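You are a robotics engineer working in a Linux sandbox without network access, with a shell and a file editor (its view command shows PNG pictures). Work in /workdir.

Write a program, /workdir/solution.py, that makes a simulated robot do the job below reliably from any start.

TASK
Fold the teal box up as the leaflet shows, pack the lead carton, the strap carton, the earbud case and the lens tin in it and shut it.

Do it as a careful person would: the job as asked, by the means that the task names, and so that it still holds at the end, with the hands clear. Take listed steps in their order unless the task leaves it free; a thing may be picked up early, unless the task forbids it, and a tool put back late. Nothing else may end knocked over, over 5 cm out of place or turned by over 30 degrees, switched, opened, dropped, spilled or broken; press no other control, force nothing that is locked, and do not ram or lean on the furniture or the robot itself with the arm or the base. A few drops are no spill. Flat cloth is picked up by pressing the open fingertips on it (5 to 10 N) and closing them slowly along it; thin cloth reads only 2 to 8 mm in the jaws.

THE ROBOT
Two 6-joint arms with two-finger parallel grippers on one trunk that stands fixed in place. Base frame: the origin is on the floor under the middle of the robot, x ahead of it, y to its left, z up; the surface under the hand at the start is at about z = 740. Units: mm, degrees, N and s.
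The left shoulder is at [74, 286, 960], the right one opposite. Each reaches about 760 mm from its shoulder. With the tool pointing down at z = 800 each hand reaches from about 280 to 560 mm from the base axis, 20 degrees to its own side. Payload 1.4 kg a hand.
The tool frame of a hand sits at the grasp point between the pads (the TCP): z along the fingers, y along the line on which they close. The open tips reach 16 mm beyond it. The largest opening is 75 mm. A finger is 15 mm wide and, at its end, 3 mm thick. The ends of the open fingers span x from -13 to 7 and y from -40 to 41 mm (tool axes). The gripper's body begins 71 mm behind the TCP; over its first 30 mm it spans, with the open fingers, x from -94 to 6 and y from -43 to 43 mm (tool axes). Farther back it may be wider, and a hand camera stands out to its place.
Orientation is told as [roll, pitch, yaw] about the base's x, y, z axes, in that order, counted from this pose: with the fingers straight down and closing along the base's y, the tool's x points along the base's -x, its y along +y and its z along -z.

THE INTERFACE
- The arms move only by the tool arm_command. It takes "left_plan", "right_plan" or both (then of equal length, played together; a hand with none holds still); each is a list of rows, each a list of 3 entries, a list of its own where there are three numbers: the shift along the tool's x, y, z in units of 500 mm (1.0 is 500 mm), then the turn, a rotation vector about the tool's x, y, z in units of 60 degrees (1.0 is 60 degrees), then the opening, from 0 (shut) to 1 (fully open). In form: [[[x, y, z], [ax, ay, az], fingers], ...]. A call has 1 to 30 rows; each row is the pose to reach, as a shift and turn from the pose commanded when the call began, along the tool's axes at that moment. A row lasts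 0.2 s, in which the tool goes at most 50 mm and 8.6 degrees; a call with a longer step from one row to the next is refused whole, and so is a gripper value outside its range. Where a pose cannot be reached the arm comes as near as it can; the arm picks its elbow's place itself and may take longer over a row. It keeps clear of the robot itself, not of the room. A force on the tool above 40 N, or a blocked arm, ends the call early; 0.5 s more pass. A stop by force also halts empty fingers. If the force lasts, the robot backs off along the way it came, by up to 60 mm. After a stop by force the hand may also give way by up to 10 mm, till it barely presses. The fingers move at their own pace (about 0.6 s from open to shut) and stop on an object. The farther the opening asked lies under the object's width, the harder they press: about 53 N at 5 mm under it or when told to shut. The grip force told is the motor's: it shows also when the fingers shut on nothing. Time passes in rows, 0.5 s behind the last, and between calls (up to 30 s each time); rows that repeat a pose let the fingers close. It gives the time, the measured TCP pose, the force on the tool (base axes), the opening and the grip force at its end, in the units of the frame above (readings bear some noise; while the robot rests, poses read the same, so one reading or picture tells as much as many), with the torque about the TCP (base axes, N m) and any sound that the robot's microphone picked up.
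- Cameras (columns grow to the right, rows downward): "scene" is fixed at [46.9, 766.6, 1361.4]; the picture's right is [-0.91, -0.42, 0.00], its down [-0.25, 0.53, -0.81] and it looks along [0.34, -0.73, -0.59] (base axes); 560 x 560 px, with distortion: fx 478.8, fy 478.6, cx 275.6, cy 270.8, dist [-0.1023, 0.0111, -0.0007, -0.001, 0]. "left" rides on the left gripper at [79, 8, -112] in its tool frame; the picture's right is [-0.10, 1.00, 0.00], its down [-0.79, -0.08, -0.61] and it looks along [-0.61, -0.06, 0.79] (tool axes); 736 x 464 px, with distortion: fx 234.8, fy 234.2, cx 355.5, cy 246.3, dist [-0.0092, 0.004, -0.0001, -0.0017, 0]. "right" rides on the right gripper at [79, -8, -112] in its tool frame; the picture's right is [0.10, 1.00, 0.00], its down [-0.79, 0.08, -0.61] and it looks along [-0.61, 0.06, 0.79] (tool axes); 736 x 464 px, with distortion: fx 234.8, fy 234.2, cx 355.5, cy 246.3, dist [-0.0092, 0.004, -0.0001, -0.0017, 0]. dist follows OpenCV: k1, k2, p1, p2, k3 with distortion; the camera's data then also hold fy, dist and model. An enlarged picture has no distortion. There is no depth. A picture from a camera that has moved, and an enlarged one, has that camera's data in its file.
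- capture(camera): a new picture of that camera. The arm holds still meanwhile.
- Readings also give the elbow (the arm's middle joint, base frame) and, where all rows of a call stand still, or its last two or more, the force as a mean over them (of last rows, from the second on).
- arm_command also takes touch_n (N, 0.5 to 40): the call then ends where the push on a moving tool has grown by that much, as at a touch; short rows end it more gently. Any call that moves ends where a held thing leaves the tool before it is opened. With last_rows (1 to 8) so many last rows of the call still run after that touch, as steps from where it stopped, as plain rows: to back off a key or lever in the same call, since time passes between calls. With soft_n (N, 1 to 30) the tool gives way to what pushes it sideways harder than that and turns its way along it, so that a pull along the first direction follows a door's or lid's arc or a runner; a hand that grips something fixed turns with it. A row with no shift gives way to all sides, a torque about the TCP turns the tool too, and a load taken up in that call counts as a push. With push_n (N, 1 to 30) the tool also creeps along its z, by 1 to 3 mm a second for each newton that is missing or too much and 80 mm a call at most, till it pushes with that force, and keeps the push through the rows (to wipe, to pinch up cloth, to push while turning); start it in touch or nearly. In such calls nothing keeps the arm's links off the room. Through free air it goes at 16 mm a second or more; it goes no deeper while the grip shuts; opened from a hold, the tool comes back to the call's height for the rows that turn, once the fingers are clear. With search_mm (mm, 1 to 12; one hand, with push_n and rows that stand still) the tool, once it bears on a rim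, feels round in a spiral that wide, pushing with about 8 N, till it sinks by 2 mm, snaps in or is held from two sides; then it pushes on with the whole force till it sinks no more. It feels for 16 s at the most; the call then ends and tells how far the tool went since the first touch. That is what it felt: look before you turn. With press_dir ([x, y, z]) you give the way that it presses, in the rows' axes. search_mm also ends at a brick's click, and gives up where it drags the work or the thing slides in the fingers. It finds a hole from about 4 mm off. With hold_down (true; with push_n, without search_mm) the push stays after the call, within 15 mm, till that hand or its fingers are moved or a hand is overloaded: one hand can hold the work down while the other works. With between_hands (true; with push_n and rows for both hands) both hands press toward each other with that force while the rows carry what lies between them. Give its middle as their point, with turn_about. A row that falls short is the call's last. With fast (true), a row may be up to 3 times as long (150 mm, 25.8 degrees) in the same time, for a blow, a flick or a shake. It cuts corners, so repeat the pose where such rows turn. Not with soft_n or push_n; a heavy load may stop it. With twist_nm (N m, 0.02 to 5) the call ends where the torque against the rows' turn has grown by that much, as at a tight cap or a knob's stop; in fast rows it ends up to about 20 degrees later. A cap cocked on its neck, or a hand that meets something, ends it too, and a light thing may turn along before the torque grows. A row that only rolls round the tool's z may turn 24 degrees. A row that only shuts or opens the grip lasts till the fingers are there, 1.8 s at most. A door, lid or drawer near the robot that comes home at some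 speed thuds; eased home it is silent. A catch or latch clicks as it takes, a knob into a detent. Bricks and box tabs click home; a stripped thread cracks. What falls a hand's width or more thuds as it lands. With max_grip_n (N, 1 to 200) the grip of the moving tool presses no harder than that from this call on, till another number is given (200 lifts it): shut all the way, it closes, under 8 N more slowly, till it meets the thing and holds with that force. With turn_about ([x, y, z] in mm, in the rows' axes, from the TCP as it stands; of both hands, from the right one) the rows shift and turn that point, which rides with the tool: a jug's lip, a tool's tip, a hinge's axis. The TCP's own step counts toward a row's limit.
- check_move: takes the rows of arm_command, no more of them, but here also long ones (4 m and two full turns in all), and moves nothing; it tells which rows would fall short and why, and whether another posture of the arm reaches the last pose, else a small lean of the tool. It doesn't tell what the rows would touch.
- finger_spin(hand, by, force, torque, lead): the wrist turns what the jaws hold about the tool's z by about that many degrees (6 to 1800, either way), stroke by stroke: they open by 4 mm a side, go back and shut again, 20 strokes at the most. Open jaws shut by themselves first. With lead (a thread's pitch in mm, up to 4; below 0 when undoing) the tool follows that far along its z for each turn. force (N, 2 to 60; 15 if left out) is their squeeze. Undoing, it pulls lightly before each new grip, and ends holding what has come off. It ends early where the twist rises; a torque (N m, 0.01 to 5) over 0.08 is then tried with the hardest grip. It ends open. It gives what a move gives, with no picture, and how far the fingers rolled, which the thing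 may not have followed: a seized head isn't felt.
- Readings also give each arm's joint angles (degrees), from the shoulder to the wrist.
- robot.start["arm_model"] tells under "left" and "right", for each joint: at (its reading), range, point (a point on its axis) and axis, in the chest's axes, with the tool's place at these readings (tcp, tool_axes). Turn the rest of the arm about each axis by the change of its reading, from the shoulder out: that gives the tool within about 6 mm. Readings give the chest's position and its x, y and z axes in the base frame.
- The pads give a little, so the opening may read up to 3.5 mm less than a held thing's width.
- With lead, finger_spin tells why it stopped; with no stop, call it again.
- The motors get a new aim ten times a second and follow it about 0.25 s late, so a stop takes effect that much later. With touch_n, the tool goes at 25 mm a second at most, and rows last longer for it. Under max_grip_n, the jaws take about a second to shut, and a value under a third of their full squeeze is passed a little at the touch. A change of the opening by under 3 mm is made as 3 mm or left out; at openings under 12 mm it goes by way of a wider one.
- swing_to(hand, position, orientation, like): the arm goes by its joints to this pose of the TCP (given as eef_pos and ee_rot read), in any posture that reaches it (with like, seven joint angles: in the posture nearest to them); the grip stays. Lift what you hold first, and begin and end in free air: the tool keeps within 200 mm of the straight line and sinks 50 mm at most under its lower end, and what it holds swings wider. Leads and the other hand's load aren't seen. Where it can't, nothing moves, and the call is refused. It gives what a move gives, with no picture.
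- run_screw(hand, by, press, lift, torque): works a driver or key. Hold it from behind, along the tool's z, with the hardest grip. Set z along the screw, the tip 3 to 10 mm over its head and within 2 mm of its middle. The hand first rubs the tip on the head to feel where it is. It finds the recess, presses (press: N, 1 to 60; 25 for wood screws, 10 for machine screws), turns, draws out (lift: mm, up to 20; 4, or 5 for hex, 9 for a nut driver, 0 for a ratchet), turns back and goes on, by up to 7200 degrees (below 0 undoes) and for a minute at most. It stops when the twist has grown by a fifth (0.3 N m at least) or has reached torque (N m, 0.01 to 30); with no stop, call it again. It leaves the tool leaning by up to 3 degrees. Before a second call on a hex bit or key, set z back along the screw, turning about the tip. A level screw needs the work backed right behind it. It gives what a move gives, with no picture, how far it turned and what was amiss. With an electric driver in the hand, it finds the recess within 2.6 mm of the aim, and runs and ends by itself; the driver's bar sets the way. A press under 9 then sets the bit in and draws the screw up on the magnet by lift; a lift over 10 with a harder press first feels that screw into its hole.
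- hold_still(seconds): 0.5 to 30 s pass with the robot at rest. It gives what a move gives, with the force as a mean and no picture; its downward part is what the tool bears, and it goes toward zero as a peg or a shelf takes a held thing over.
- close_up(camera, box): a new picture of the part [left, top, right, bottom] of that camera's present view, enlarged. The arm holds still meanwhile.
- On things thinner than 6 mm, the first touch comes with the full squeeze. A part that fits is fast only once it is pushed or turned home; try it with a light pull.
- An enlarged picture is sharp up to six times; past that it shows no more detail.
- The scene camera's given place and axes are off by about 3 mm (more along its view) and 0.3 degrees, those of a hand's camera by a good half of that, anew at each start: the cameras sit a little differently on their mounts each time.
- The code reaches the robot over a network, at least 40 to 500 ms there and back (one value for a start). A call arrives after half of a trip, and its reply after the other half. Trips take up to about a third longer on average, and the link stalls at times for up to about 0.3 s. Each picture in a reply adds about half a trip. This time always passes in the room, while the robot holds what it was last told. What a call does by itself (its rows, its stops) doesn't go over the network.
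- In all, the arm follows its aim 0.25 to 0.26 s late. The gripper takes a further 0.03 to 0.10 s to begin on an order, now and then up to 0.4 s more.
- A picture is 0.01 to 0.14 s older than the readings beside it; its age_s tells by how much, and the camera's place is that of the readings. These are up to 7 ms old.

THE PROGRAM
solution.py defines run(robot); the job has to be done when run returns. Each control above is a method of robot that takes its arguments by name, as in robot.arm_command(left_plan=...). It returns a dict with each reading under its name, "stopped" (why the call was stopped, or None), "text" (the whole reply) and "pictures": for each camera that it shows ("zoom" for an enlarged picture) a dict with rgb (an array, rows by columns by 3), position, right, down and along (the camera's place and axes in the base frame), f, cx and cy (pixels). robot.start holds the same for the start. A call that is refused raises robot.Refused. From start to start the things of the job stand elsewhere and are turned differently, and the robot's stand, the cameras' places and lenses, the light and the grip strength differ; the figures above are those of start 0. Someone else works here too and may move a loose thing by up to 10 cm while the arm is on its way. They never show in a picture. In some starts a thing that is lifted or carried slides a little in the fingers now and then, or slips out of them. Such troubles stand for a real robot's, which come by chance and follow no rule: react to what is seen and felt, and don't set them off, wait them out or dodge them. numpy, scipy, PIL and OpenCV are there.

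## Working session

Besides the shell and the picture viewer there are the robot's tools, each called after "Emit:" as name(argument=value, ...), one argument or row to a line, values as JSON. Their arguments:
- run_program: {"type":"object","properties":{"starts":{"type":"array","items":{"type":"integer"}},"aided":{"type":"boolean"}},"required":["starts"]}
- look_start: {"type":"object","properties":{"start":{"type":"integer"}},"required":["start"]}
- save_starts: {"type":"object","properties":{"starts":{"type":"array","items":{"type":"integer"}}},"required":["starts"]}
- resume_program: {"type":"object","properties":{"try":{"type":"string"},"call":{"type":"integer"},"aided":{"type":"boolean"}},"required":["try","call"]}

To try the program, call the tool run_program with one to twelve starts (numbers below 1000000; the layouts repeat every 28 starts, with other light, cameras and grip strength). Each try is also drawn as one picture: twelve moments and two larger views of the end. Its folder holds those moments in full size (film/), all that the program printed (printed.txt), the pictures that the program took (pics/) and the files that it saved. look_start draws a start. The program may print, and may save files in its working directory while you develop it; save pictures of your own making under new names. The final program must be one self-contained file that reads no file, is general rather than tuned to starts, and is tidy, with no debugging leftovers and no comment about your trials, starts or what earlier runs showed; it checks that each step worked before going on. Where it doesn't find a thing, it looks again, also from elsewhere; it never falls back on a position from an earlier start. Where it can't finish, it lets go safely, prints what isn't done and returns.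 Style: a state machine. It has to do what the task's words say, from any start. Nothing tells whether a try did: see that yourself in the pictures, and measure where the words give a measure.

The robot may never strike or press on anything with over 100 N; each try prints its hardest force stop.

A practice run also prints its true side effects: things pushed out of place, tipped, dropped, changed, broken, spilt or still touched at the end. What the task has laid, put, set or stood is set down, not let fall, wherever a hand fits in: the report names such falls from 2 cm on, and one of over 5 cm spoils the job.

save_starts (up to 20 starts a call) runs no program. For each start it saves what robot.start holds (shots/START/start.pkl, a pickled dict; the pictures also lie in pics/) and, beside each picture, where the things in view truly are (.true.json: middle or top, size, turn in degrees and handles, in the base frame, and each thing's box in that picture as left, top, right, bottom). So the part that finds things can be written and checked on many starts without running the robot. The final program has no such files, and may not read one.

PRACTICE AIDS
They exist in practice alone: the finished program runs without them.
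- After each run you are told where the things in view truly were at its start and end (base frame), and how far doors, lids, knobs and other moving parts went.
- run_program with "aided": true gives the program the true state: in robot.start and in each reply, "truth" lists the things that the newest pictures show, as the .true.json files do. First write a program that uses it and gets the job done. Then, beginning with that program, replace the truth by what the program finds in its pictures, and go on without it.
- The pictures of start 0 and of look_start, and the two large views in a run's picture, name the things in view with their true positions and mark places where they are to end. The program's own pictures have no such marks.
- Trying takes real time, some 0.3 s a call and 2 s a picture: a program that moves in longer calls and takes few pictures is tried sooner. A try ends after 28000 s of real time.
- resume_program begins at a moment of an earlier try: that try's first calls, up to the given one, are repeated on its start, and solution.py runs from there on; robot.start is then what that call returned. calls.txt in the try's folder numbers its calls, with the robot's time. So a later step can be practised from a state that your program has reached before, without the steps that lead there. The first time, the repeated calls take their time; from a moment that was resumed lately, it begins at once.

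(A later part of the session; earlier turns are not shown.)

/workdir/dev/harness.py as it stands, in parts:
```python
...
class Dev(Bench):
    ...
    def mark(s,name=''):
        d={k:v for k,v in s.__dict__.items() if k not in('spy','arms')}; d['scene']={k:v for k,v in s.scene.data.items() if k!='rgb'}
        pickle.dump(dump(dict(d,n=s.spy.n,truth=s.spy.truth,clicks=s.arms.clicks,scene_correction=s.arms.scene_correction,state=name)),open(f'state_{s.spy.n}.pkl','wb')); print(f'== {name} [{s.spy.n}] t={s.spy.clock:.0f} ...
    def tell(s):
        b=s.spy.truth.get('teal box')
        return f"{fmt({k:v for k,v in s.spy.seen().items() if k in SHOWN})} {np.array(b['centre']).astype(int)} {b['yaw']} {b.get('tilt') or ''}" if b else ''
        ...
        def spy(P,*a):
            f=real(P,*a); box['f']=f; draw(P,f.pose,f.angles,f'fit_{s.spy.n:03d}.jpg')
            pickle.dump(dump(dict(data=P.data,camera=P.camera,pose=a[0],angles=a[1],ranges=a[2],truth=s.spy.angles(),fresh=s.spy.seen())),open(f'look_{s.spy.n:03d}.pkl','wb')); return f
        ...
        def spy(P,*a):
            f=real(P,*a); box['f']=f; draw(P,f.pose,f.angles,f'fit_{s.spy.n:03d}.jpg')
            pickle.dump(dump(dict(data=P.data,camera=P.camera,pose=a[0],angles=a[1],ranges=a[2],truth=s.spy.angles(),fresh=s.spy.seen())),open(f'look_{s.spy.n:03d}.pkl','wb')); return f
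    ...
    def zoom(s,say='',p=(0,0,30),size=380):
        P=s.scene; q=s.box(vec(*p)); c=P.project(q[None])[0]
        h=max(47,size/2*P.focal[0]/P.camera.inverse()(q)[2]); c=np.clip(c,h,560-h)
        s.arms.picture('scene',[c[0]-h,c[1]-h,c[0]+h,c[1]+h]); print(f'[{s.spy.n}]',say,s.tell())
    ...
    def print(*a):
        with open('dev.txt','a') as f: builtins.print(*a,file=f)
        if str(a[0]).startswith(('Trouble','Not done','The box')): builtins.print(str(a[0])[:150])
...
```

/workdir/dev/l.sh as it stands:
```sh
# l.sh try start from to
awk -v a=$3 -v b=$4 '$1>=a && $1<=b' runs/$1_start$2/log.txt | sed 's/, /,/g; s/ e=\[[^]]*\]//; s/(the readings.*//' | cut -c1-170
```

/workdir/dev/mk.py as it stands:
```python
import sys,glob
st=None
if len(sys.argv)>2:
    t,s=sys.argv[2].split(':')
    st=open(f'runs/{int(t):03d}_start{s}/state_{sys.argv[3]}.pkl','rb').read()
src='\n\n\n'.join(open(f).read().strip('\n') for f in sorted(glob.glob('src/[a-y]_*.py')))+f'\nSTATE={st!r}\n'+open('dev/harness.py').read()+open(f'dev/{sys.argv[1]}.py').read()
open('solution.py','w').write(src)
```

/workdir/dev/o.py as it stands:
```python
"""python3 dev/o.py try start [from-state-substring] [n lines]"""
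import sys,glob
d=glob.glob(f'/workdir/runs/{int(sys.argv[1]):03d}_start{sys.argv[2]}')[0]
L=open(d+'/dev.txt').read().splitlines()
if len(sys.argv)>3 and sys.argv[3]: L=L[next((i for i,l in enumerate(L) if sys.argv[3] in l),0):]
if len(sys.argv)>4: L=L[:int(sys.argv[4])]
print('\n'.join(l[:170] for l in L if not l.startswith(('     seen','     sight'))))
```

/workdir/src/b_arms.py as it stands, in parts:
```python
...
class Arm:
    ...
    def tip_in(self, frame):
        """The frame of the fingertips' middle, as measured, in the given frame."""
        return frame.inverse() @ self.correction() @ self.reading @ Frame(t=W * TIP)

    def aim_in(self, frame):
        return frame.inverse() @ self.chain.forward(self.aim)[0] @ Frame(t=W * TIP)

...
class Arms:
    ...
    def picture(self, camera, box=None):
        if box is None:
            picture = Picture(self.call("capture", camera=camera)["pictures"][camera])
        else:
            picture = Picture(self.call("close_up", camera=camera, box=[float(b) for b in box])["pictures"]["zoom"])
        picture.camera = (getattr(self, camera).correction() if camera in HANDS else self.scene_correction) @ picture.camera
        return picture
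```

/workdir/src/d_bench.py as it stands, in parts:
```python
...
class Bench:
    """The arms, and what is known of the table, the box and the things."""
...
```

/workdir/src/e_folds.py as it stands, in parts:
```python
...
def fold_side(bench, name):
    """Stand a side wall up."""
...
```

Emit:
resume_program(
  try="109_start21",
  call=474,
  aided=true,
)

```text
start 21: the program crashed; ended at 1444 s after 100 calls; force stops 0; side effects: order box roll is still touched; picture: runs/111_start21/film.png
truly, at the start (base frame, mm): teal box middle [425.0, 74.0, 742.0], turned -12.0 degrees; lead carton middle [290.0, -280.0, 750.0], turned 10.0 degrees; teal box inside top [426.0, 76.0, 743.0], turned -12.0 degrees; strap carton middle [261.0, -156.0, 748.0], turned -124.0 degrees; earbud case middle [482.0, -197.0, 750.0], turned -115.0 degrees; lens tin middle [395.0, -191.0, 749.0], turned 164.0 degrees; teal box left side middle [305.0, 98.0, 742.0], turned to -0.0 degrees (shut 90.0, open 0.0); teal box left front ear middle [284.0, -2.0, 742.0], turned to -0.0 degrees (shut 90.0, open 0.0); teal box inner wall middle [393.0, -85.0, 742.0], turned to 0.0 degrees (shut 90.0, open 0.0); teal box left back ear middle [325.0, 199.0, 742.0], turned to -0.0 degrees (shut 90.0, open 0.0); small yellow plug middle [457.0, -461.0, 744.0], turned -90.0 degrees; teal box wall top middle [399.0, -57.0, 742.0], turned to -0.0 degrees (shut 90.0, open 0.0); teal box front wall middle [405.0, -27.0, 742.0], turned to 0.0 degrees (shut 90.0, open 0.0); yellow lead middle [337.0, -485.0, 742.0]; large yellow plug middle [458.0, -509.0, 744.0], turned -90.0 degrees; teal box back wall middle [446.0, 175.0, 742.0], turned to -0.1 degrees (shut 90.0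, open 0.0)
truly, at the end (base frame, mm): teal box middle [380.0, 20.0, 741.0], turned -4.0 degrees; lead carton middle [290.0, -280.0, 750.0], turned 10.0 degrees; teal box inside top [381.0, 22.0, 743.0], turned -4.0 degrees; strap carton middle [373.0, -258.0, 748.0], turned 179.0 degrees; earbud case middle [368.0, -323.0, 750.0], turned 180.0 degrees; lens tin middle [288.0, -363.0, 749.0], turned -105.0 degrees; teal box left front ear middle [308.0, -48.0, 768.0], turned to 89.8 degrees (shut 90.0, open 0.0); teal box front wall middle [375.0, -56.0, 768.0], turned to 90.3 degrees (shut 90.0, open 0.0); teal box inner wall middle [375.0, -49.0, 769.0], turned to 92.4 degrees (shut 90.0, open 0.0); teal box wall top middle [375.0, -52.0, 795.0], turned to 87.4 degrees (shut 90.0, open 0.0); teal box left side middle [284.0, 27.0, 768.0], turned to 89.2 degrees (shut 90.0, open 0.0); teal box right front ear middle [442.0, -58.0, 768.0], turned to 89.8 degrees (shut 90.0, open 0.0); teal box left back ear middle [318.0, 100.0, 768.0], turned to 86.4 degrees (shut 90.0, open 0.0); teal box right side middle [477.0, 13.0, 768.0], turned to 89.2 degrees (shut 90.0, open 0.0); teal box back wall middle [388.0, 123.0, 742.0], turned to -0.0 degrees (shut 90.0, open 0.0); teal box right back ear middle [454.0, 92.0, 768.0], turned to 82.4 degrees (shut 90.0, open 0.0)
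truly, parts that move: teal box left side turns from 90 (shut) to 0 (open) degrees: -0 at the start, -0 to 150 on the way, 89.2 at the end; teal box left front ear turns from 90 (shut) to 0 (open) degrees: -0 at the start, -33.8 to 148.9 on the way, 89.8 at the end; teal box inner wall turns from 90 (shut) to 0 (open) degrees: 0 at the start, -1.4 to 124 on the way, 92.4 at the end; teal box left back ear turns from 90 (shut) to 0 (open) degrees: -0 at the start, -34.2 to 148.8 on the way, 86.4 at the end; teal box wall top turns from 90 (shut) to 0 (open) degrees: -0 at the start, -0.2 to 87.6 on the way, 87.4 at the end; teal box front wall turns from 90 (shut) to 0 (open) degrees: 0 at the start, -1.2 to 90.7 on the way, 90.3 at the end; teal box back wall turns from 90 (shut) to 0 (open) degrees: -0.1 at the start, -2.8 to 2 on the way, -0 at the end; teal box right front ear turns from 90 (shut) to 0 (open) degrees: -0 at the start, -37.9 to 134.3 on the way, 89.8 at the end
1] [-2.3  0.1  6.3] 9.0 2
502 left [89.6, 77.2, 101.8] [-14.1 -72.1  94. ] [-0.2 -1.8 -0.8] 40.0 2
509 gripped 25 [89.7, 77.4, 102.9] [  4.7 -71.7  27.7] [-3.3 -1.4  0.3] 9.0 2
512 pushed [89.7, 77.4, 102.9] [  4.  -72.1  27. ] [-2.9 -2.3 11. ] 9.0 2
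514 left [89.6, 76.1, 102.9] [-13.9 -71.6  92.9] [ 1.1 -1.  -1.4] 40.0 2
521 gripped 200 [89.8, 76.3, 104.0] [ -0.  -72.8  24.3] [ 2.3  1.6 -0.3] 8.5 2
524 pushed [89.8, 76.3, 104.0] [ -1.1 -73.6  23.3] [2.  1.7 6.9] 8.5 2
526 left [89.7, 75.1, 103.9] [-14.5 -73.6  93. ] [-0.2 -0.8 -1.4] 39.6 2
535 pressing 20 [89.7, 84.6, 95.1] [-66.6 -72.3  22.8] [-1.2 -0.9 26.6] 16.0 2
538 pressing 25 [90.3, 87.2, 93.2] [-68.6 -73.5  18.8] [-1.1 -1.2 29.7] 16.0 2
541 pressing 29 [90.5, 87.6, 92.6] [-68.9 -73.6  18.3] [ 0.   0.  33.7] 16.0 2
543 pressed [89.5, 86.4, 92.8] [-63.1 -71.6  89.1] [-0.5 -0.2 -1.3] 25.8 2
550 gripped 15 [89.6, 86.4, 94.0] [  0.6 -71.8  24.8] [ 2.2  2.1 -0.4] 10.5 2
553 pushed [89.5, 86.4, 94.0] [ -0.5 -72.5  24. ] [1.1 1.2 6.8] 9.1 2
555 left [89.5, 85.0, 94.2] [-15.1 -72.4  94.8] [ 0.7 -0.4 -1.4] 40.0 2
562 gripped 200 [89.6, 85.4, 95.1] [  1.9 -70.3  26.9] [-1.9 -1.4  0. ] 8.7 2
565 pushed [89.6, 85.4, 95.1] [  1.  -69.8  25.9] [-2.2 -2.3 11.3] 8.7 2
567 left [89.5, 83.8, 95.4] [-14.3 -72.4  94.3] [-0.1  0.1 -0.6] 39.8 2
Traceback (most recent call last):
  File "solution.py", line 2271, in run
    press(29)
    ~~~~~^^^^
  File "solution.py", line 2259, in press
    G.move(arm, *[astride_wall(-73.4, 15, 16.0, F, R @ vec(-85, 0, -87))] * 4, speed=3); G.wait(3); top(f'pressing {F}')
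    ~~~~~~^^^^^^^^^^^^^^^^^^^^^^^^^^^^^^^^^^^^^^^^^^^^^^^^^^^^^^^^^^^^^^^^^^^^^^^^^^^^^
  File "solution.py", line 908, in move
    self.arms.move(self.box, {arm: way}, **options)
    ~~~~~~~~~~~~~~^^^^^^^^^^^^^^^^^^^^^^^^^^^^^^^^^
  File "solution.py", line 316, in move
    self.play({arm: arm.along(frame, own, counts) for arm, own in stations.items()}, **options)
    ~~~~~~~~~^^^^^^^^^^^^^^^^^^^^^^^^^^^^^^^^^^^^^^^^^^^^^^^^^^^^^^^^^^^^^^^^^^^^^^^^^^^^^^^^^^
  File "solution.py", line 346, in play
    raise Trouble(f"a move ended early: {why}")
<run_path>.Trouble: a move ended early: stopped in row 9 (right hand): the arm was blocked (hand on something outside); the commanded pose is now the measured one
```

```bash
cd /workdir; sh dev/l.sh 109 19 523 591 | grep -v "q=\[ 4[0-3] -1[5-7]" | cut -c1-150; echo; sh dev/l.sh 109 50 497 561| grep -v "q=\[ 4[0-3] -1[5-7]" | cut -c1-150; python3 dev/o.py 109 50 "fold the front" 14
```

```text
523 l n=27 p=[411.1,173.7,861.4] r=[2.4,-30.5,-98.6] F=[-0.3,0.0,0.7] g=0.0,38.6 q=[ 13  23 105  47  60 -84]  
524 l n=1 p=[410.3,172.8,844.1] r=[2.4,-30.8,-99.3] F=[0.5,-1.2,0.9] g=0.0,38.7 q=[ 13  25 107  44  60 -84]  
526 l n=4 p=[406.9,129.4,776.3] r=[2.6,-31.5,-99.4] F=[0.0,1.4,1.6] g=0.0,38.8 q=[ 19  34 111  26  60 -77]  
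527 l n=11 p=[406.4,130.0,760.4] r=[2.2,-30.6,-98.9] F=[0.8,0.8,15.9] g=0.0,39.2 q=[ 20  36 112  24  60 -76]  
528 l n=1 p=[405.3,130.0,759.2] r=[2.0,-30.5,-98.8] F=[0.3,0.6,20.7] g=0.0,38.9 q=[ 20  36 112  24  60 -76]  
529 r n=27 p=[301.1,-158.1,876.2] r=[18.6,13.1,-6.3] F=[-0.3,-0.6,1.4] g=55.9,0.1 q=[ 14  19 112  54  68  22]  
530 r n=2 p=[300.0,-157.1,841.7] r=[18.6,13.7,-6.8] F=[0.6,0.1,1.4] g=55.9,0.1 q=[ 14  23 116  47  68  22]  
532 r n=2 p=[298.7,-157.8,820.7] r=[19.1,12.9,-5.8] F=[-0.3,0.1,1.5] g=55.9,0.1 q=[ 14  25 118  42  68  21]  
533 r n=2 p=[303.2,-155.2,820.9] r=[19.6,12.0,-5.4] F=[-2.7,-0.6,0.5] g=55.9,0.1 q=[ 15  26 117  41  68  21]  
534 r n=30 p=[318.6,-51.3,800.1] r=[13.3,12.4,-7.1] F=[-2.2,-0.5,5.9] g=53.2,0.8 q=[ 31  38 101  42  72  40]  
535 r n=6 p=[319.2,-48.4,802.3] r=[-0.2,12.9,-9.7] F=[-0.5,1.6,11.3] g=40.7,1.4 q=[35 44 88 57 81 44]  
536 r n=3 p=[324.3,-43.6,802.6] r=[0.7,28.3,-9.8] F=[0.5,-0.3,2.1] g=30.0,2.7 q=[32 58 70 73 71 38] stopped in row 3 (right hand): the held thing left
537 r n=4 p=[323.8,-42.7,803.2] r=[0.8,28.5,-9.8] F=[-1.0,-0.6,0.9] g=52.1,0.1 q=[32 58 70 74 71 38]  
538 r n=5 p=[343.8,-51.9,845.8] r=[0.1,28.2,-9.5] F=[-3.0,-1.3,-0.8] g=52.1,0.0 q=[30 58 60 85 72 36]  
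539 r n=30 p=[391.3,-0.5,1399.0] r=[152.1,-77.2,-108.2] F=[0.1,0.3,0.0] g=52.1,0.0 q=[40 -1 62 18 87  7]  
540 r n=8 p=[258.7,-116.4,1568.6] r=[-179.3,-44.2,-138.6] F=[0.6,-1.4,-0.1] g=52.1,0.0 q=[ 43 -18  63  -1  91  -1]  
542 l n=6 p=[443.0,139.1,863.5] r=[14.6,-37.4,-106.1] F=[0.7,-0.9,-1.6] g=0.0,38.6 q=[ 14  23 107  33  53 -82]  
543 l n=8 p=[415.5,165.2,1039.6] r=[16.0,-37.4,-107.2] F=[0.5,-0.7,-0.6] g=0.0,38.3 q=[ 11  10  83  71  52 -86]  
544 l n=25 p=[187.1,225.2,1597.9] r=[-178.0,-30.9,139.5] F=[-1.0,-0.3,0.2] g=0.0,38.2 q=[ -2 -31  72 -15  71  37]  
549 l n=27 p=[410.2,175.0,859.6] r=[2.2,-30.4,-98.2] F=[0.6,0.0,1.0] g=0.0,38.7 q=[ 13  23 105  47  60 -84]  
550 l n=1 p=[409.6,173.4,845.3] r=[2.4,-30.7,-99.0] F=[0.5,-0.2,0.7] g=0.0,38.5 q=[ 13  24 107  44  60 -84]  
552 l n=5 p=[405.4,128.5,776.8] r=[2.3,-31.3,-99.5] F=[0.0,0.0,0.8] g=0.0,38.9 q=[ 19  34 111  27  60 -77]  
553 l n=11 p=[406.7,129.4,760.1] r=[2.5,-30.6,-99.2] F=[-0.2,1.4,16.5] g=0.0,39.0 q=[ 20  36 112  23  60 -76]  
554 l n=1 p=[406.2,129.3,759.7] r=[2.4,-30.5,-99.1] F=[-0.3,1.5,19.9] g=0.0,38.8 q=[ 20  36 112  23  61 -76]  
555 r n=25 p=[310.5,-113.5,874.9] r=[18.1,12.4,-6.2] F=[-1.0,0.3,0.9] g=56.0,0.0 q=[ 22  23 107  53  68  29]  
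556 r n=2 p=[307.9,-113.6,850.7] r=[18.4,13.2,-6.6] F=[0.6,0.5,0.9] g=56.0,0.1 q=[ 21  25 110  48  68  30]  
558 r n=2 p=[306.2,-125.3,829.5] r=[18.9,12.6,-5.7] F=[-0.7,1.2,1.6] g=56.0,0.1 q=[ 20  26 114  43  68  27]  
559 r n=2 p=[310.6,-123.8,828.8] r=[19.4,11.7,-5.1] F=[-2.7,0.1,0.8] g=56.0,0.0 q=[ 20  27 113  42  68  26]  
560 r n=28 p=[321.1,-49.6,797.3] r=[-1.3,12.3,-9.2] F=[-0.4,1.2,8.1] g=40.1,1.2 q=[36 46 87 57 82 44]  
561 r n=3 p=[325.8,-43.8,796.2] r=[0.0,28.1,-9.3] F=[1.3,0.7,1.4] g=30.4,2.3 q=[32 59 69 74 72 38] stopped in row 3 (right hand): the held thing left 
562 r n=4 p=[325.5,-43.5,797.1] r=[0.1,28.2,-9.3] F=[0.6,0.0,1.8] g=52.4,0.1 q=[32 59 69 74 72 38]  
563 r n=5 p=[347.3,-48.5,843.7] r=[-0.2,27.8,-9.0] F=[-2.3,-1.2,0.0] g=52.4,0.2 q=[30 60 57 86 73 36]  
564 r n=30 p=[392.6,1.2,1397.6] r=[150.6,-77.5,-106.4] F=[-0.5,-0.6,-0.1] g=52.4,0.2 q=[40  0 61 18 87  7]  
565 r n=8 p=[257.9,-111.5,1569.3] r=[-179.5,-44.3,-138.2] F=[0.9,-2.0,0.7] g=52.4,0.0 q=[ 45 -17  62  -1  92  -2]  
567 l n=6 p=[440.7,137.4,865.1] r=[14.8,-37.2,-106.4] F=[-0.7,0.3,-1.3] g=0.0,39.0 q=[ 14  23 108  33  54 -82]  
568 l n=8 p=[413.8,162.8,1039.5] r=[16.2,-37.3,-107.5] F=[0.0,-1.0,-0.5] g=0.0,38.7 q=[ 11  10  83  71  52 -86]  
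569 l n=25 p=[186.7,219.0,1599.2] r=[-177.6,-31.0,137.3] F=[-0.5,-0.6,0.4] g=0.0,39.0 q=[  4 -30  71 -14  73  34]  
574 l n=25 p=[410.2,174.4,860.0] r=[2.3,-30.4,-98.1] F=[-1.2,-0.7,1.5] g=0.0,39.1 q=[ 13  23 105  46  60 -83]  
575 l n=1 p=[408.4,174.2,843.8] r=[2.4,-30.7,-98.9] F=[0.5,-0.4,0.7] g=0.0,39.0 q=[ 13  24 108  43  60 -84]  
577 l n=4 p=[405.0,129.8,775.0] r=[1.9,-31.3,-98.8] F=[0.7,0.9,0.8] g=0.0,38.7 q=[ 19  34 111  27  60 -77]  
578 l n=11 p=[405.9,130.4,760.1] r=[2.2,-30.5,-98.4] F=[-1.2,0.8,17.6] g=0.0,38.3 q=[ 20  36 112  23  61 -76]  
579 l n=1 p=[405.8,130.7,759.6] r=[2.0,-30.5,-98.2] F=[-1.5,0.6,19.0] g=0.0,39.2 q=[ 20  36 112  23  61 -76]  
580 r n=25 p=[315.9,-105.0,873.8] r=[18.2,12.5,-5.8] F=[0.6,0.0,1.2] g=56.4,0.1 q=[ 22  24 105  53  68  30]  
581 r n=2 p=[314.3,-104.8,848.5] r=[18.4,13.0,-6.1] F=[0.6,0.6,1.8] g=56.4,0.1 q=[ 22  27 108  48  68  30]  
583 r n=2 p=[309.4,-122.5,828.5] r=[18.9,12.6,-5.3] F=[0.1,1.1,1.5] g=56.4,0.0 q=[ 20  27 112  43  68  27]  
584 r n=2 p=[313.1,-119.7,827.7] r=[19.4,11.9,-4.6] F=[-2.0,-0.5,-0.2] g=56.4,0.0 q=[ 20  28 112  43  68  26]  
585 r n=28 p=[321.9,-57.0,788.6] r=[-3.6,12.2,-9.1] F=[-1.7,2.8,5.1] g=39.3,1.1 q=[35 47 87 58 84 43]  
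586 r n=3 p=[330.8,-45.9,782.5] r=[-1.9,25.0,-8.5] F=[-8.0,-1.4,5.6] g=29.1,6.6 q=[33 60 69 72 75 38]  
587 r n=6 p=[329.2,-55.7,783.4] r=[-2.1,25.7,-9.2] F=[3.1,2.4,0.2] g=8.2,50.5 q=[31 59 71 71 75 37]  
589 r n=3 p=[329.4,-54.8,783.6] r=[-1.5,25.8,-8.9] F=[2.0,3.0,-1.1] g=11.6,3.9 q=[31 59 71 71 75 37]  
590 r n=7 p=[328.6,-55.8,780.0] r=[-1.3,25.8,-8.3] F=[-0.1,0.5,20.2] g=14.2,0.2 q=[31 59 72 70 75 37]  
591 r n=10 p=[327.9,-56.6,779.2] r=[-1.6,26.0,-8.3] F=[-1.8,-0.6,20.9] g=12.7,0.1 q=[31 60 71 71 75 36]  ['heard: click,click']

499 l n=25 p=[411.6,169.9,860.7] r=[1.8,-30.7,-97.5] F=[-0.2,-0.1,-0.3] g=0.0,40.9 q=[ 13  23 104  47  60 -82]  
500 l n=1 p=[411.6,169.0,844.1] r=[1.4,-30.8,-98.2] F=[0.4,-0.7,0.9] g=0.0,41.3 q=[ 13  26 105  44  60 -83]  
502 l n=4 p=[405.4,129.5,774.5] r=[1.0,-31.4,-97.5] F=[-0.3,0.5,1.6] g=0.0,40.9 q=[ 19  34 110  27  60 -76]  
503 l n=11 p=[405.7,130.3,758.8] r=[0.9,-30.9,-97.3] F=[1.3,0.9,16.5] g=0.0,41.0 q=[ 19  37 111  24  60 -76]  
504 l n=1 p=[404.6,131.1,757.7] r=[0.7,-30.8,-97.2] F=[1.1,0.7,21.1] g=0.0,40.9 q=[ 19  37 111  24  60 -76]  
505 r n=27 p=[310.9,-139.6,871.9] r=[18.6,9.5,-4.6] F=[-0.4,1.0,1.2] g=56.0,0.1 q=[ 18  20 111  51  69  24]  
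506 r n=2 p=[309.7,-139.9,846.9] r=[18.7,10.0,-4.9] F=[-0.6,1.1,0.9] g=56.0,0.0 q=[ 18  22 114  46  69  24]  
508 r n=2 p=[304.9,-142.2,823.8] r=[19.1,9.4,-5.0] F=[-0.7,1.5,1.7] g=56.0,0.0 q=[ 18  24 118  39  69  24]  
509 r n=2 p=[310.8,-140.5,823.2] r=[19.7,8.3,-4.9] F=[-0.6,-0.7,-0.1] g=56.0,0.1 q=[ 18  24 118  38  69  24]  
510 r n=30 p=[322.4,-43.7,815.0] r=[10.2,10.6,-6.9] F=[0.4,-3.8,16.4] g=46.2,0.5 q=[33 38 96 47 75 41]  
511 r n=3 p=[322.8,-39.5,815.7] r=[2.6,10.7,-8.4] F=[1.7,0.3,17.9] g=39.5,1.0 q=[36 42 89 56 81 44]  
512 r n=3 p=[327.2,-38.6,815.3] r=[2.2,25.4,-8.1] F=[1.3,-1.9,19.6] g=30.1,2.4 q=[32 55 71 72 72 38]  
513 r n=6 p=[324.2,-48.7,817.1] r=[1.7,25.4,-8.4] F=[5.0,-0.8,13.6] g=0.0,41.3 q=[32 53 74 72 73 38]  
515 r n=3 p=[323.0,-52.3,816.6] r=[0.8,25.4,-8.4] F=[1.8,-1.8,12.4] g=12.9,0.0 q=[32 53 74 72 73 37]  
516 r n=7 p=[319.6,-53.6,810.9] r=[2.1,29.9,-10.4] F=[11.1,-4.2,30.1] g=12.9,0.0 q=[30 55 74 73 70 37]  
517 r n=10 p=[319.4,-47.2,811.8] r=[3.5,30.9,-11.0] F=[9.5,-3.0,30.2] g=12.6,0.0 q=[30 56 74 73 68 38]  
518 r n=5 p=[318.3,-47.2,809.6] r=[3.3,31.4,-11.2] F=[11.4,-3.4,34.1] g=12.6,0.0 q=[30 56 74 73 67 38]  
519 r n=10 p=[316.0,-49.1,809.6] r=[2.7,32.6,-12.2] F=[12.2,-1.3,34.6] g=12.6,0.0 q=[30 56 74 73 67 38]  
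520 r n=4 p=[319.2,-47.7,818.7] r=[3.9,32.9,-12.4] F=[2.8,-1.4,5.2] g=12.9,0.1 q=[29 56 73 74 66 38] stopped in row 4 (right hand): the arm was blocke
521 r n=4 p=[317.7,-49.4,820.1] r=[3.3,33.2,-12.6] F=[1.6,0.0,2.7] g=34.6,0.1 q=[29 55 73 75 66 38]  
522 r n=5 p=[347.5,-55.3,858.6] r=[4.2,31.4,-11.4] F=[-4.5,-2.0,0.7] g=35.0,0.1 q=[27 57 61 86 68 35]  
523 r n=30 p=[368.2,-17.1,1438.8] r=[169.3,-70.9,-124.1] F=[0.0,-0.8,-1.3] g=35.0,0.0 q=[40 -4 62 13 86  5]  
524 r n=6 p=[258.3,-110.9,1568.8] r=[-178.9,-44.0,-138.0] F=[-0.1,-1.0,0.6] g=35.0,0.0 q=[ 44 -17  63  -2  90  -2]  
526 l n=6 p=[441.4,140.3,864.4] r=[13.3,-37.9,-104.5] F=[-0.1,0.1,-2.3] g=0.0,40.9 q=[ 14  23 107  34  53 -81]  
527 l n=9 p=[411.4,163.7,1038.0] r=[14.2,-37.9,-104.9] F=[0.1,-0.4,-1.1] g=0.0,40.8 q=[ 11  10  83  71  52 -84]  
528 l n=25 p=[187.2,217.3,1597.7] r=[-177.6,-31.7,137.6] F=[0.7,-1.1,-0.6] g=0.0,40.8 q=[  8 -31  70 -12  75  30]  
533 l n=25 p=[409.8,168.5,860.0] r=[1.8,-30.8,-98.3] F=[-1.1,-0.9,0.3] g=0.0,40.6 q=[ 13  23 104  47  60 -83]  
534 l n=1 p=[409.8,167.9,843.3] r=[1.4,-31.0,-98.8] F=[0.5,0.1,1.0] g=0.0,41.4 q=[ 13  25 106  44  59 -84]  
536 l n=4 p=[404.4,129.3,773.2] r=[0.7,-31.1,-98.1] F=[0.9,-0.9,1.6] g=0.0,40.9 q=[ 19  35 110  28  60 -77]  
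537 l n=11 p=[406.5,130.3,758.9] r=[1.3,-30.7,-97.7] F=[-0.5,0.7,17.4] g=0.0,41.1 q=[ 19  37 111  24  60 -76]  
538 l n=1 p=[405.9,130.3,758.1] r=[1.1,-30.6,-97.7] F=[-2.3,1.4,20.6] g=0.0,41.0 q=[ 19  37 111  24  60 -76]  
539 r n=27 p=[309.8,-124.2,868.8] r=[18.7,9.2,-5.0] F=[-1.0,-0.3,0.5] g=56.0,0.0 q=[ 20  20 111  49  69  27]  
540 r n=2 p=[309.6,-124.2,849.3] r=[18.9,9.6,-5.3] F=[-0.1,0.9,1.3] g=56.0,0.0 q=[ 20  22 113  45  69  27]  
542 r n=2 p=[303.8,-131.5,828.7] r=[19.2,9.3,-4.9] F=[-1.3,0.0,1.5] g=56.0,0.0 q=[ 19  23 117  40  69  26]  
543 r n=2 p=[309.3,-129.6,827.8] r=[19.8,7.9,-4.8] F=[-2.4,-0.6,0.0] g=56.0,0.1 q=[ 19  23 117  38  69  26]  
544 r n=30 p=[318.6,-44.7,807.5] r=[0.5,10.9,-8.8] F=[0.2,-0.1,14.4] g=39.2,0.9 q=[36 42 89 56 82 44]  
545 r n=3 p=[323.4,-41.6,803.6] r=[0.8,25.3,-8.3] F=[-0.2,-2.6,15.7] g=32.5,12.7 q=[33 56 72 71 73 38]  
546 r n=6 p=[322.0,-48.0,804.6] r=[2.5,25.3,-6.6] F=[4.4,-0.9,8.4] g=21.3,53.7 q=[32 54 75 69 72 36]  
548 r n=3 p=[321.9,-50.4,800.7] r=[1.2,24.4,-7.2] F=[1.4,-1.1,6.6] g=16.1,30.4 q=[32 54 76 69 74 37]  
549 r n=7 p=[318.9,-52.5,794.0] r=[2.2,28.5,-9.5] F=[7.9,-2.1,23.7] g=14.0,12.4 q=[31 56 76 69 70 37]  
550 r n=10 p=[320.7,-52.3,786.9] r=[2.1,27.2,-8.1] F=[-3.3,0.2,2.2] g=14.3,6.6 q=[31 57 76 68 72 36] stopped in row 7 (right hand): the force on the t
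551 r n=4 p=[319.3,-48.9,790.5] r=[2.8,28.2,-8.8] F=[-0.3,0.1,1.8] g=36.0,0.5 q=[31 57 75 68 70 37]  
552 r n=5 p=[341.7,-58.1,832.5] r=[2.4,28.1,-8.1] F=[-1.4,1.3,-1.6] g=36.0,0.0 q=[29 57 65 80 72 34]  
553 r n=30 p=[380.5,-28.5,1442.8] r=[164.6,-70.3,-121.9] F=[0.3,0.2,-1.3] g=36.0,0.0 q=[38 -3 61 14 87  7]  
554 r n=6 p=[270.2,-124.8,1576.6] r=[178.9,-43.9,-138.2] F=[0.7,-2.2,-1.1] g=36.0,0.0 q=[ 39 -15  59   0  89   2]  
556 l n=6 p=[442.2,139.9,861.5] r=[12.9,-37.7,-104.6] F=[0.3,-0.5,-2.1] g=0.0,41.1 q=[ 14  24 106  34  53 -81]  
557 l n=9 p=[417.1,165.2,1037.9] r=[14.2,-37.7,-105.6] F=[0.0,-0.1,-1.4] g=0.0,41.4 q=[ 10  12  81  73  52 -85]  
558 l n=25 p=[192.8,219.4,1599.3] r=[-177.3,-31.8,137.5] F=[-1.3,-0.7,-1.4] g=0.0,40.5 q=[  3 -30  70 -13  73  34]  
== fold the front wall [416] t=963
[431] S 0.93 [384  16] -7 err [-3. 10.] 1  | off 
     squeeze 36 0 9.7 19.7 [-1.7 -2.5 24.2]
     rolled -6.7 8.9 [-2.5 -3.1 22.1]
[448] r 167 0.77 inner=8 | true inner=12
     front 110 16
     taken 8.1 3.1 54.0 [-0.5 -5.2  1.4]
Trouble in 'fold the front wall': a move ended early: stopped in row 19 (right hand): the held thing left the tool; the commanded pose is now the measured one.
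[473] S 0.87 [383  18] -7 err [-4. 10.] 1 front=-0 inner=23 | off 
== fold the front wall [473] t=1092
     front 110 16
     taken 14 2.1 54.0 [-0.1 -0.4 -1.3]
```

```bash
cd /workdir; for s in 4 50 13 53; do echo "#### $s"; python3 dev/o.py 109 $s "fold the near side" 400 | awk '/== turn the far back/{exit} {print}' | grep -v "picked\|squeeze\|rolled" | cut -c1-150 | head -36; done
```

```text
#### 4
== fold the near side wall [34] t=74
     rake lens tin 0 [50.  0. 20.] [-139.9  -54.1    0. ]
[131] S 0.99 [491 129] 8 err [-8. -2.] 0  | off 
[148] l 190 0.93 LS=15 | true LS=13
     side 135 15 16
     taken 10.5 2.1 60.1 [-4.7  1.2  7.7]
[170] S 0.95 [488 153] 32 err [-7. -4.] 0 LS=90 LFE=-39 LBE=-43 | off 
== fold the far side wall [170] t=385
[185] S 0.92 [397 161] 32 err [-7. -3.] 0  | off 
Trouble in 'fold the far side wall': a move ended early: stopped in row 1 (left hand): the force on the tool passed its limit at 40 N (the readings ar
[208] S 0.93 [399 162] 31 err [-6. -2.] -1 RS=5 RFE=-1 RBE=1 | off 
== fold the far side wall [208] t=472
Trouble in 'fold the far side wall': a move ended early: stopped in row 1 (left hand): the force on the tool passed its limit at 40 N (the readings ar
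[232] S 0.93 [400 163] 31 err [-7. -3.] -1 RS=5 RFE=-1 RBE=1 | off 
== fold the far side wall [232] t=529
[250] l 212 0.97 RS=16 | true RS=14
     side 135 15 16
     taken 11.6 2.0 60.2 [5.  1.  3.8]
[269] S 0.88 [401 162] 31 err [-7. -3.] 0 RS=89 RFE=-11 RBE=-11 | off 
== turn the near back ear in [269] t=639
[284] S 0.90 [388 133] -5 err [-6. -2.] 0  | off 
     left back ear -13.0 150.0 0.0
     twisted 2.0 0.1
[309] S 0.90 [385 134] -4 err [-6. -2.] 0 LBE=92 | off 
#### 50
== fold the near side wall [34] t=71
[125] S 0.94 [384 164] -22 err [-3.  8.] 1  | off 
[142] l 146 0.91 LS=18 | true LS=15
     side 135 8 16
     taken 13.6 2.1 54.3 [-3.   2.7  7.2]
[163] S 0.89 [427 146] 30 err [-5.  9.] 1 LS=91 LFE=-37 LBE=-40 | off 
== fold the far side wall [163] t=347
[178] S 0.93 [384 156] 30 err [-4.  8.] 1  | off 
[195] l 223 0.97 RS=13 | true RS=12
     side 135 15 8
     taken 9.5 2.1 54.4 [ 6.3 -0.9  2.7]
[215] S 0.84 [375 154] 29 err [-5.  9.] 1 RS=90 RFE=-14 RBE=-15 | off 
== turn the near back ear in [215] t=481
[230] S 0.93 [379 122] -6 err [-4.  9.] 1  | off 
     left back ear -10.7 150.0 0.0
     twisted 2.1 -1.2
[255] S 0.95 [385 123] -8 err [-3.  9.] 1 LBE=89 | off 
#### 13
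== fold the near side wall [35] t=70
     rake lens tin 0 [60.  0. 20.] [-127.9  -43.2    0. ]
[134] S 0.99 [441 218] 0 err [-0.  6.] 1  | off 
[152] l 214 0.94 LS=14 | true LS=12
     side 135 15 0
     taken 11.8 2.1 53.0 [-2.6 -0.1  3.8]
[173] S 0.89 [423 158] 30 err [-0.  6.] 1 LS=90 LFE=-16 LBE=-14 | off 
== fold the far side wall [173] t=351
[188] S 0.93 [387 164] 30 err [0. 5.] 1  | off 
[206] l 238 0.95 RS=12 | true RS=11
     side 135 15 8
     taken 8.5 2.1 53.2 [ 6.1 -0.6  5.2]
[226] S 0.78 [385 165] 30 err [0. 6.] 2 RS=108 RFE=-0 RBE=-21 | off 
== turn the near back ear in [226] t=483
[230] l 98 0.50  | true LS=88 LFE=-14 LBE=-14 RS=81 [391 153 742] 28.0 
[241] S 0.73 [385 130] -5 err [2. 5.] 2  | off 
     left back ear -12.5 150.0 0.0
     twisted 2.1 0.8
[266] S 0.67 [387 130] -6 err [3. 5.] 2 LBE=89 | off 
#### 53
== fold the near side wall [34] t=71
[46] S 0.98 [508  40] 1 err [-1.  6.] -2  | off 
[64] l 194 0.94 LS=5 | true LS=5
[82] l 195 0.94 LS=17 | true LS=15
     side 135 15 16
     taken 12.2 2.0 57.7 [-2.6  1.1  4.8]
[104] S 0.91 [499 149] 35 err [-2.  5.] -2 LS=91 LFE=-18 LBE=-23 | off 
== fold the far side wall [104] t=247
[119] S 0.96 [421 158] 36 err [-1.  5.] -1  | off 
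[136] l 230 0.95 RS=13 | true RS=11
     side 135 15 16
     taken 8.9 2.0 57.7 [6.1 0.7 4.1]
[156] S 0.74 [418 152] 35 err [-3.  4.] -2 RS=102 RFE=0 RBE=-22 | off 
== turn the near back ear in [156] t=383
[171] S 0.64 [392 127] -5 err [0. 5.] -2  | off 
[174] r 127 0.46  | true LS=90 LFE=-21 LBE=-22 RS=82 [404 137 742] -3.0 
Trouble in 'turn the near back ear in': the right hand does not see the box as expected.
[183] S 0.66 [392 127] -5 err [0. 5.] -2 LBE=-22 | off 
== turn the near back ear in [183] t=446
[187] r 128 0.46  | true LS=90 LFE=-21 LBE=-22 RS=82 [404 137 742] -3.0 
Trouble in 'turn the near back ear in': the right hand does not see the box as expected.
[196] S 0.67 [392 127] -5 err [-0.  5.] -2 LBE=-22 | off 
== turn the near back ear in [196] t=470
[200] r 136 0.47  | true LS=90 LFE=-21 LBE=-22 RS=82 [404 137 742] -3.0 
Trouble in 'turn the near back ear in': the right hand does not see the box as expected.
[209] S 0.66 [392 127] -5 err [-0.  5.] -2 LBE=-22 | off 
== turn the near back ear in [209] t=495
[213] r 133 0.45  | true LS=90 LFE=-21 LBE=-22 RS=82 [404 137 742] -3.0 
Trouble in 'turn the near back ear in': the right hand does not see the box as expected.
[222] S 0.66 [392 127] -5 err [-0.  5.] -2 LBE=-22 | off 
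== turn the near back ear in [222] t=519
[226] r 133 0.48  | true LS=90 LFE=-21 LBE=-22 RS=82 [404 137 742] -3.0 
Trouble in 'turn the near back ear in': the right hand does not see the box as expected.
[235] S 0.66 [392 127] -5 err [-0.  5.] -2 LBE=-24 | off 
== turn the near back ear in [235] t=543
[239] r 129 0.42  | true LS=90 LFE=-21 LBE=-22 RS=82 [404 137 742] -3.0 
```

```bash
cd /workdir; sh dev/l.sh 109 13 212 222 | cut -c1-150; echo; sh dev/l.sh 109 53 142 152| cut -c1-150; echo;  sh dev/l.sh 109 50 201 211| cut -c1-150; echo; sh dev/l.sh 109 4 190 202| cut -c1-150; echo; sh dev/l.sh 109 4 155 166| cut -c1-150
```

```text
212 l n=2 p=[493.3,238.5,775.0] r=[-12.2,-7.6,-58.2] F=[0.4,0.7,2.1] g=62.9,0.0 q=[  7  59  64  62  76 -52]  
213 l n=30 p=[498.6,235.5,788.1] r=[-12.5,-8.7,-57.2] F=[7.3,0.3,7.1] g=5.6,52.9 q=[  7  59  61  65  75 -52]  
214 l n=5 p=[483.9,227.9,799.2] r=[-12.7,-9.2,-57.7] F=[6.1,-0.6,5.2] g=2.1,53.2 q=[  8  54  67  63  75 -51]  
215 l n=26 p=[418.4,192.1,782.8] r=[45.5,-9.1,-66.5] F=[-2.0,-1.0,20.6] g=2.2,53.1 q=[ 34  30 135 -20 123 -39]  
216 l n=12 p=[408.1,194.1,762.6] r=[45.6,-8.2,-65.9] F=[3.7,1.3,17.8] g=12.6,7.1 q=[ 36  34 136 -24 124 -37]  
217 l n=3 p=[411.1,193.4,766.6] r=[46.9,-8.8,-65.6] F=[4.2,1.1,7.9] g=14.1,3.9 q=[ 36  34 136 -24 126 -37]  
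219 l n=10 p=[413.5,196.3,772.3] r=[43.1,-8.3,-65.3] F=[1.5,0.8,6.5] g=2.2,52.8 q=[ 34  32 134 -18 122 -38]  
220 l n=12 p=[468.4,221.3,799.2] r=[3.0,-8.7,-59.7] F=[-3.8,0.0,1.6] g=2.1,53.2 q=[ 14  40  92  40  86 -46]  
221 l n=3 p=[464.5,221.1,800.0] r=[1.9,-8.4,-60.2] F=[-2.5,0.3,-0.1] g=30.1,0.0 q=[ 14  40  92  41  85 -46]  
222 l n=3 p=[467.9,226.5,857.9] r=[3.2,-9.5,-60.1] F=[0.1,-0.7,-1.1] g=30.1,0.0 q=[ 13  34  88  50  85 -47]  

142 l n=2 p=[516.7,272.9,782.3] r=[-13.4,-16.1,-50.6] F=[-1.9,0.7,2.3] g=62.0,0.0 q=[  0  58  63  59  69 -52]  
143 l n=30 p=[504.0,267.5,795.9] r=[-17.1,-15.2,-48.7] F=[5.2,0.5,7.8] g=2.3,58.5 q=[  0  57  62  64  68 -52]  
144 l n=4 p=[501.2,264.5,798.2] r=[-15.5,-15.7,-49.7] F=[6.1,0.7,4.1] g=2.0,57.7 q=[  1  55  66  61  68 -52]  
145 l n=26 p=[446.4,224.2,780.7] r=[45.2,-9.8,-65.2] F=[-4.3,0.9,20.8] g=2.2,58.1 q=[ 27  32 134 -23 119 -44]  
146 l n=8 p=[437.0,224.9,761.1] r=[45.4,-9.0,-64.8] F=[4.0,2.2,15.9] g=15.3,6.1 q=[ 28  36 135 -27 120 -43]  
147 l n=3 p=[440.5,223.8,764.1] r=[46.2,-9.5,-64.8] F=[4.5,3.1,10.3] g=15.0,5.0 q=[ 28  36 135 -28 120 -43]  
149 l n=10 p=[442.3,225.8,770.0] r=[42.7,-9.6,-64.7] F=[1.0,0.2,7.4] g=2.1,58.8 q=[ 26  33 133 -22 117 -43]  
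150 l n=12 p=[491.6,255.1,800.1] r=[1.3,-16.1,-54.2] F=[-3.3,1.0,0.2] g=2.0,58.2 q=[  6  40  91  37  79 -47]  
151 l n=3 p=[489.1,253.6,801.5] r=[0.1,-15.9,-54.2] F=[-1.9,-0.3,0.0] g=30.0,0.0 q=[  6  40  91  38  78 -47]  
152 l n=3 p=[485.5,266.2,858.1] r=[1.5,-16.9,-54.5] F=[0.4,0.1,-1.8] g=30.0,0.0 q=[  4  33  89  46  78 -49]  

201 l n=2 p=[487.3,234.5,780.4] r=[-14.1,-10.0,-58.9] F=[-5.0,0.2,0.0] g=62.6,0.0 q=[  7  57  66  62  74 -54]  
202 l n=30 p=[474.3,227.6,796.2] r=[-16.7,-10.0,-58.4] F=[5.3,-0.6,6.3] g=2.1,54.1 q=[  7  55  67  66  72 -54]  
203 l n=3 p=[472.1,225.9,797.3] r=[-15.6,-10.3,-58.6] F=[6.3,-0.9,2.7] g=2.1,54.4 q=[  8  53  69  63  72 -53]  
204 l n=26 p=[410.8,194.0,776.7] r=[42.9,-7.1,-67.9] F=[-0.4,0.6,18.9] g=2.4,54.2 q=[ 34  30 135 -17 121 -40]  
205 l n=8 p=[404.9,190.6,765.2] r=[44.7,-6.9,-67.7] F=[2.8,1.4,21.0] g=15.4,7.7 q=[ 36  33 136 -22 124 -39]  
206 l n=2 p=[404.8,190.6,765.2] r=[44.8,-6.9,-67.7] F=[2.8,2.1,16.5] g=15.4,6.4 q=[ 36  33 136 -22 124 -39]  
208 l n=9 p=[414.9,194.4,779.4] r=[42.8,-7.6,-67.6] F=[-1.2,2.0,11.8] g=2.4,53.8 q=[ 34  30 135 -17 121 -40]  
209 l n=12 p=[458.2,221.1,799.6] r=[0.4,-9.9,-60.9] F=[-3.9,0.8,0.4] g=2.1,53.7 q=[ 13  39  94  40  83 -48]  
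210 l n=3 p=[460.2,219.9,803.9] r=[0.1,-10.3,-61.6] F=[-1.5,1.2,0.8] g=30.1,0.1 q=[ 13  39  93  42  82 -48]  
211 l n=3 p=[458.2,224.9,858.3] r=[0.6,-10.7,-61.5] F=[-0.2,-1.0,-2.0] g=30.1,0.2 q=[ 12  33  89  50  82 -49]  

190 l n=3 p=[478.2,250.3,766.7] r=[-5.8,-1.2,-61.1] F=[-0.8,-0.2,1.2] g=75.0,0.0 q=[ 10  54  74  55  85 -52]  
191 l n=2 p=[483.6,252.5,764.9] r=[-5.2,-1.8,-60.7] F=[-4.5,-0.3,0.1] g=75.0,0.0 q=[  9  55  73  54  85 -52]  
192 l n=8 p=[480.9,252.6,755.8] r=[-5.5,-1.7,-60.9] F=[-2.9,-0.2,8.0] g=74.9,0.1 q=[  9  56  75  53  85 -52]  
193 l n=1 p=[480.9,252.8,755.6] r=[-5.5,-1.7,-60.9] F=[-3.6,-1.1,11.0] g=74.9,0.0 q=[  9  56  75  53  85 -52]  
194 l n=12 p=[479.4,250.7,755.9] r=[-5.3,-0.9,-60.6] F=[2.5,-1.6,8.2] g=67.5,0.0 q=[ 10  56  74  53  86 -51]  
195 l n=9 p=[478.9,251.1,754.9] r=[-5.0,-0.9,-60.6] F=[2.6,-1.4,17.8] g=67.6,0.0 q=[ 10  56  75  53  86 -51]  
196 l n=2 p=[478.9,251.0,754.2] r=[-4.9,-1.0,-60.6] F=[3.7,-0.7,20.7] g=67.7,0.0 q=[ 10  56  75  52  86 -51]  
197 l n=10 p=[481.0,251.3,756.5] r=[-4.3,-1.0,-60.7] F=[0.8,-0.4,1.1] g=61.3,2.1 q=[ 10  55  75  52  86 -51] stopped in row 1 (left hand): the force o
198 r n=4 p=[252.0,-124.6,1581.8] r=[-179.9,-42.1,-138.2] F=[1.8,-0.6,0.1] g=75.0,0.1 q=[ 43 -17  60  -1  91  -1]  
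199 r n=1 p=[275.5,-101.3,1562.4] r=[-179.4,-46.1,-138.3] F=[-0.5,1.3,1.1] g=75.0,0.0 q=[ 43 -15  61   0  90  -1]  
201 l n=4 p=[481.3,250.6,756.8] r=[-4.2,-1.0,-60.8] F=[-0.3,0.1,-0.1] g=75.0,0.0 q=[ 10  55  75  52  87 -51]  
202 l n=5 p=[482.6,252.1,811.0] r=[-4.7,-0.7,-60.8] F=[0.0,0.1,-0.8] g=75.0,0.1 q=[ 10  51  70  62  86 -51]  

155 l n=30 p=[373.8,149.6,796.3] r=[13.7,-14.9,-87.6] F=[-4.7,1.2,7.7] g=2.1,60.1 q=[ 29  20 128  13  85 -56]  
156 l n=6 p=[365.2,130.1,797.4] r=[15.7,-15.0,-67.3] F=[-2.3,0.9,2.2] g=2.0,60.2 q=[ 36  21 126  12  96 -31]  
157 l n=2 p=[364.1,130.8,797.0] r=[15.5,-15.1,-65.6] F=[1.3,0.8,4.3] g=2.0,60.0 q=[ 36  21 126  12  96 -29]  
158 l n=30 p=[424.0,164.6,782.3] r=[-42.1,-15.3,-47.8] F=[-2.2,0.0,23.1] g=2.9,60.0 q=[  8  62  65  74  50 -53]  
159 l n=4 p=[425.0,165.3,781.2] r=[-44.8,-15.1,-47.0] F=[-2.1,-0.6,22.2] g=2.8,59.8 q=[  8  65  61  78  48 -55]  
160 l n=8 p=[429.7,167.8,770.6] r=[-45.9,-14.4,-47.5] F=[-4.4,-2.3,22.4] g=15.1,8.5 q=[  8  70  55  81  49 -56]  
161 l n=1 p=[430.1,168.2,769.7] r=[-45.9,-14.5,-47.6] F=[-4.6,-2.2,23.8] g=15.2,8.2 q=[  8  70  54  81  49 -56]  
163 l n=9 p=[427.1,164.8,774.9] r=[-44.4,-15.9,-46.8] F=[2.9,1.6,13.0] g=4.9,59.3 q=[  8  65  62  75  48 -54]  
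164 l n=22 p=[379.3,135.6,800.4] r=[-0.9,-17.9,-61.3] F=[2.9,0.2,3.3] g=1.9,59.6 q=[ 26  26 116  24  79 -34]  
165 l n=3 p=[376.9,137.2,798.9] r=[-0.9,-17.4,-60.8] F=[2.2,0.4,0.0] g=29.9,0.0 q=[ 26  26 116  24  80 -34]  
166 l n=3 p=[366.8,147.7,852.0] r=[-1.2,-17.1,-61.5] F=[0.1,-0.3,-1.2] g=29.9,0.0 q=[ 25  17 114  36  79 -35]  
```

```bash
cd /workdir; cat > dev/e56.py <<'E'
def run(robot):
    global SHOWN, lay_over
    SHOWN=['right side']
    G=Dev(robot); real=lay_over
    def lo(bench,arm,*a):
        mv=Bench.move
        def move(arm,*way,**o):
            for at in way:
                mv(G,arm,at,**o); a,b=arm.tip_in(G.box),arm.aim_in(G.box)
                G.arms.picture('left'); print(G.spy.n,G.tell(),'tip',a.t,'err',a.t-b.t,'F',G.box.R.T@arm.force,'told',-G.box.R.T@arm.load[:3],'gap',arm.opening)
            G.zoom(p=(80,0,20),size=220)
        G.move=move
        G.mark(); real(bench,arm,*a); del G.move
    lay_over=lo
    fold_side(G,'right side')
E
python3 dev/mk.py e56 109:13 173
```

```text
(no output)
```

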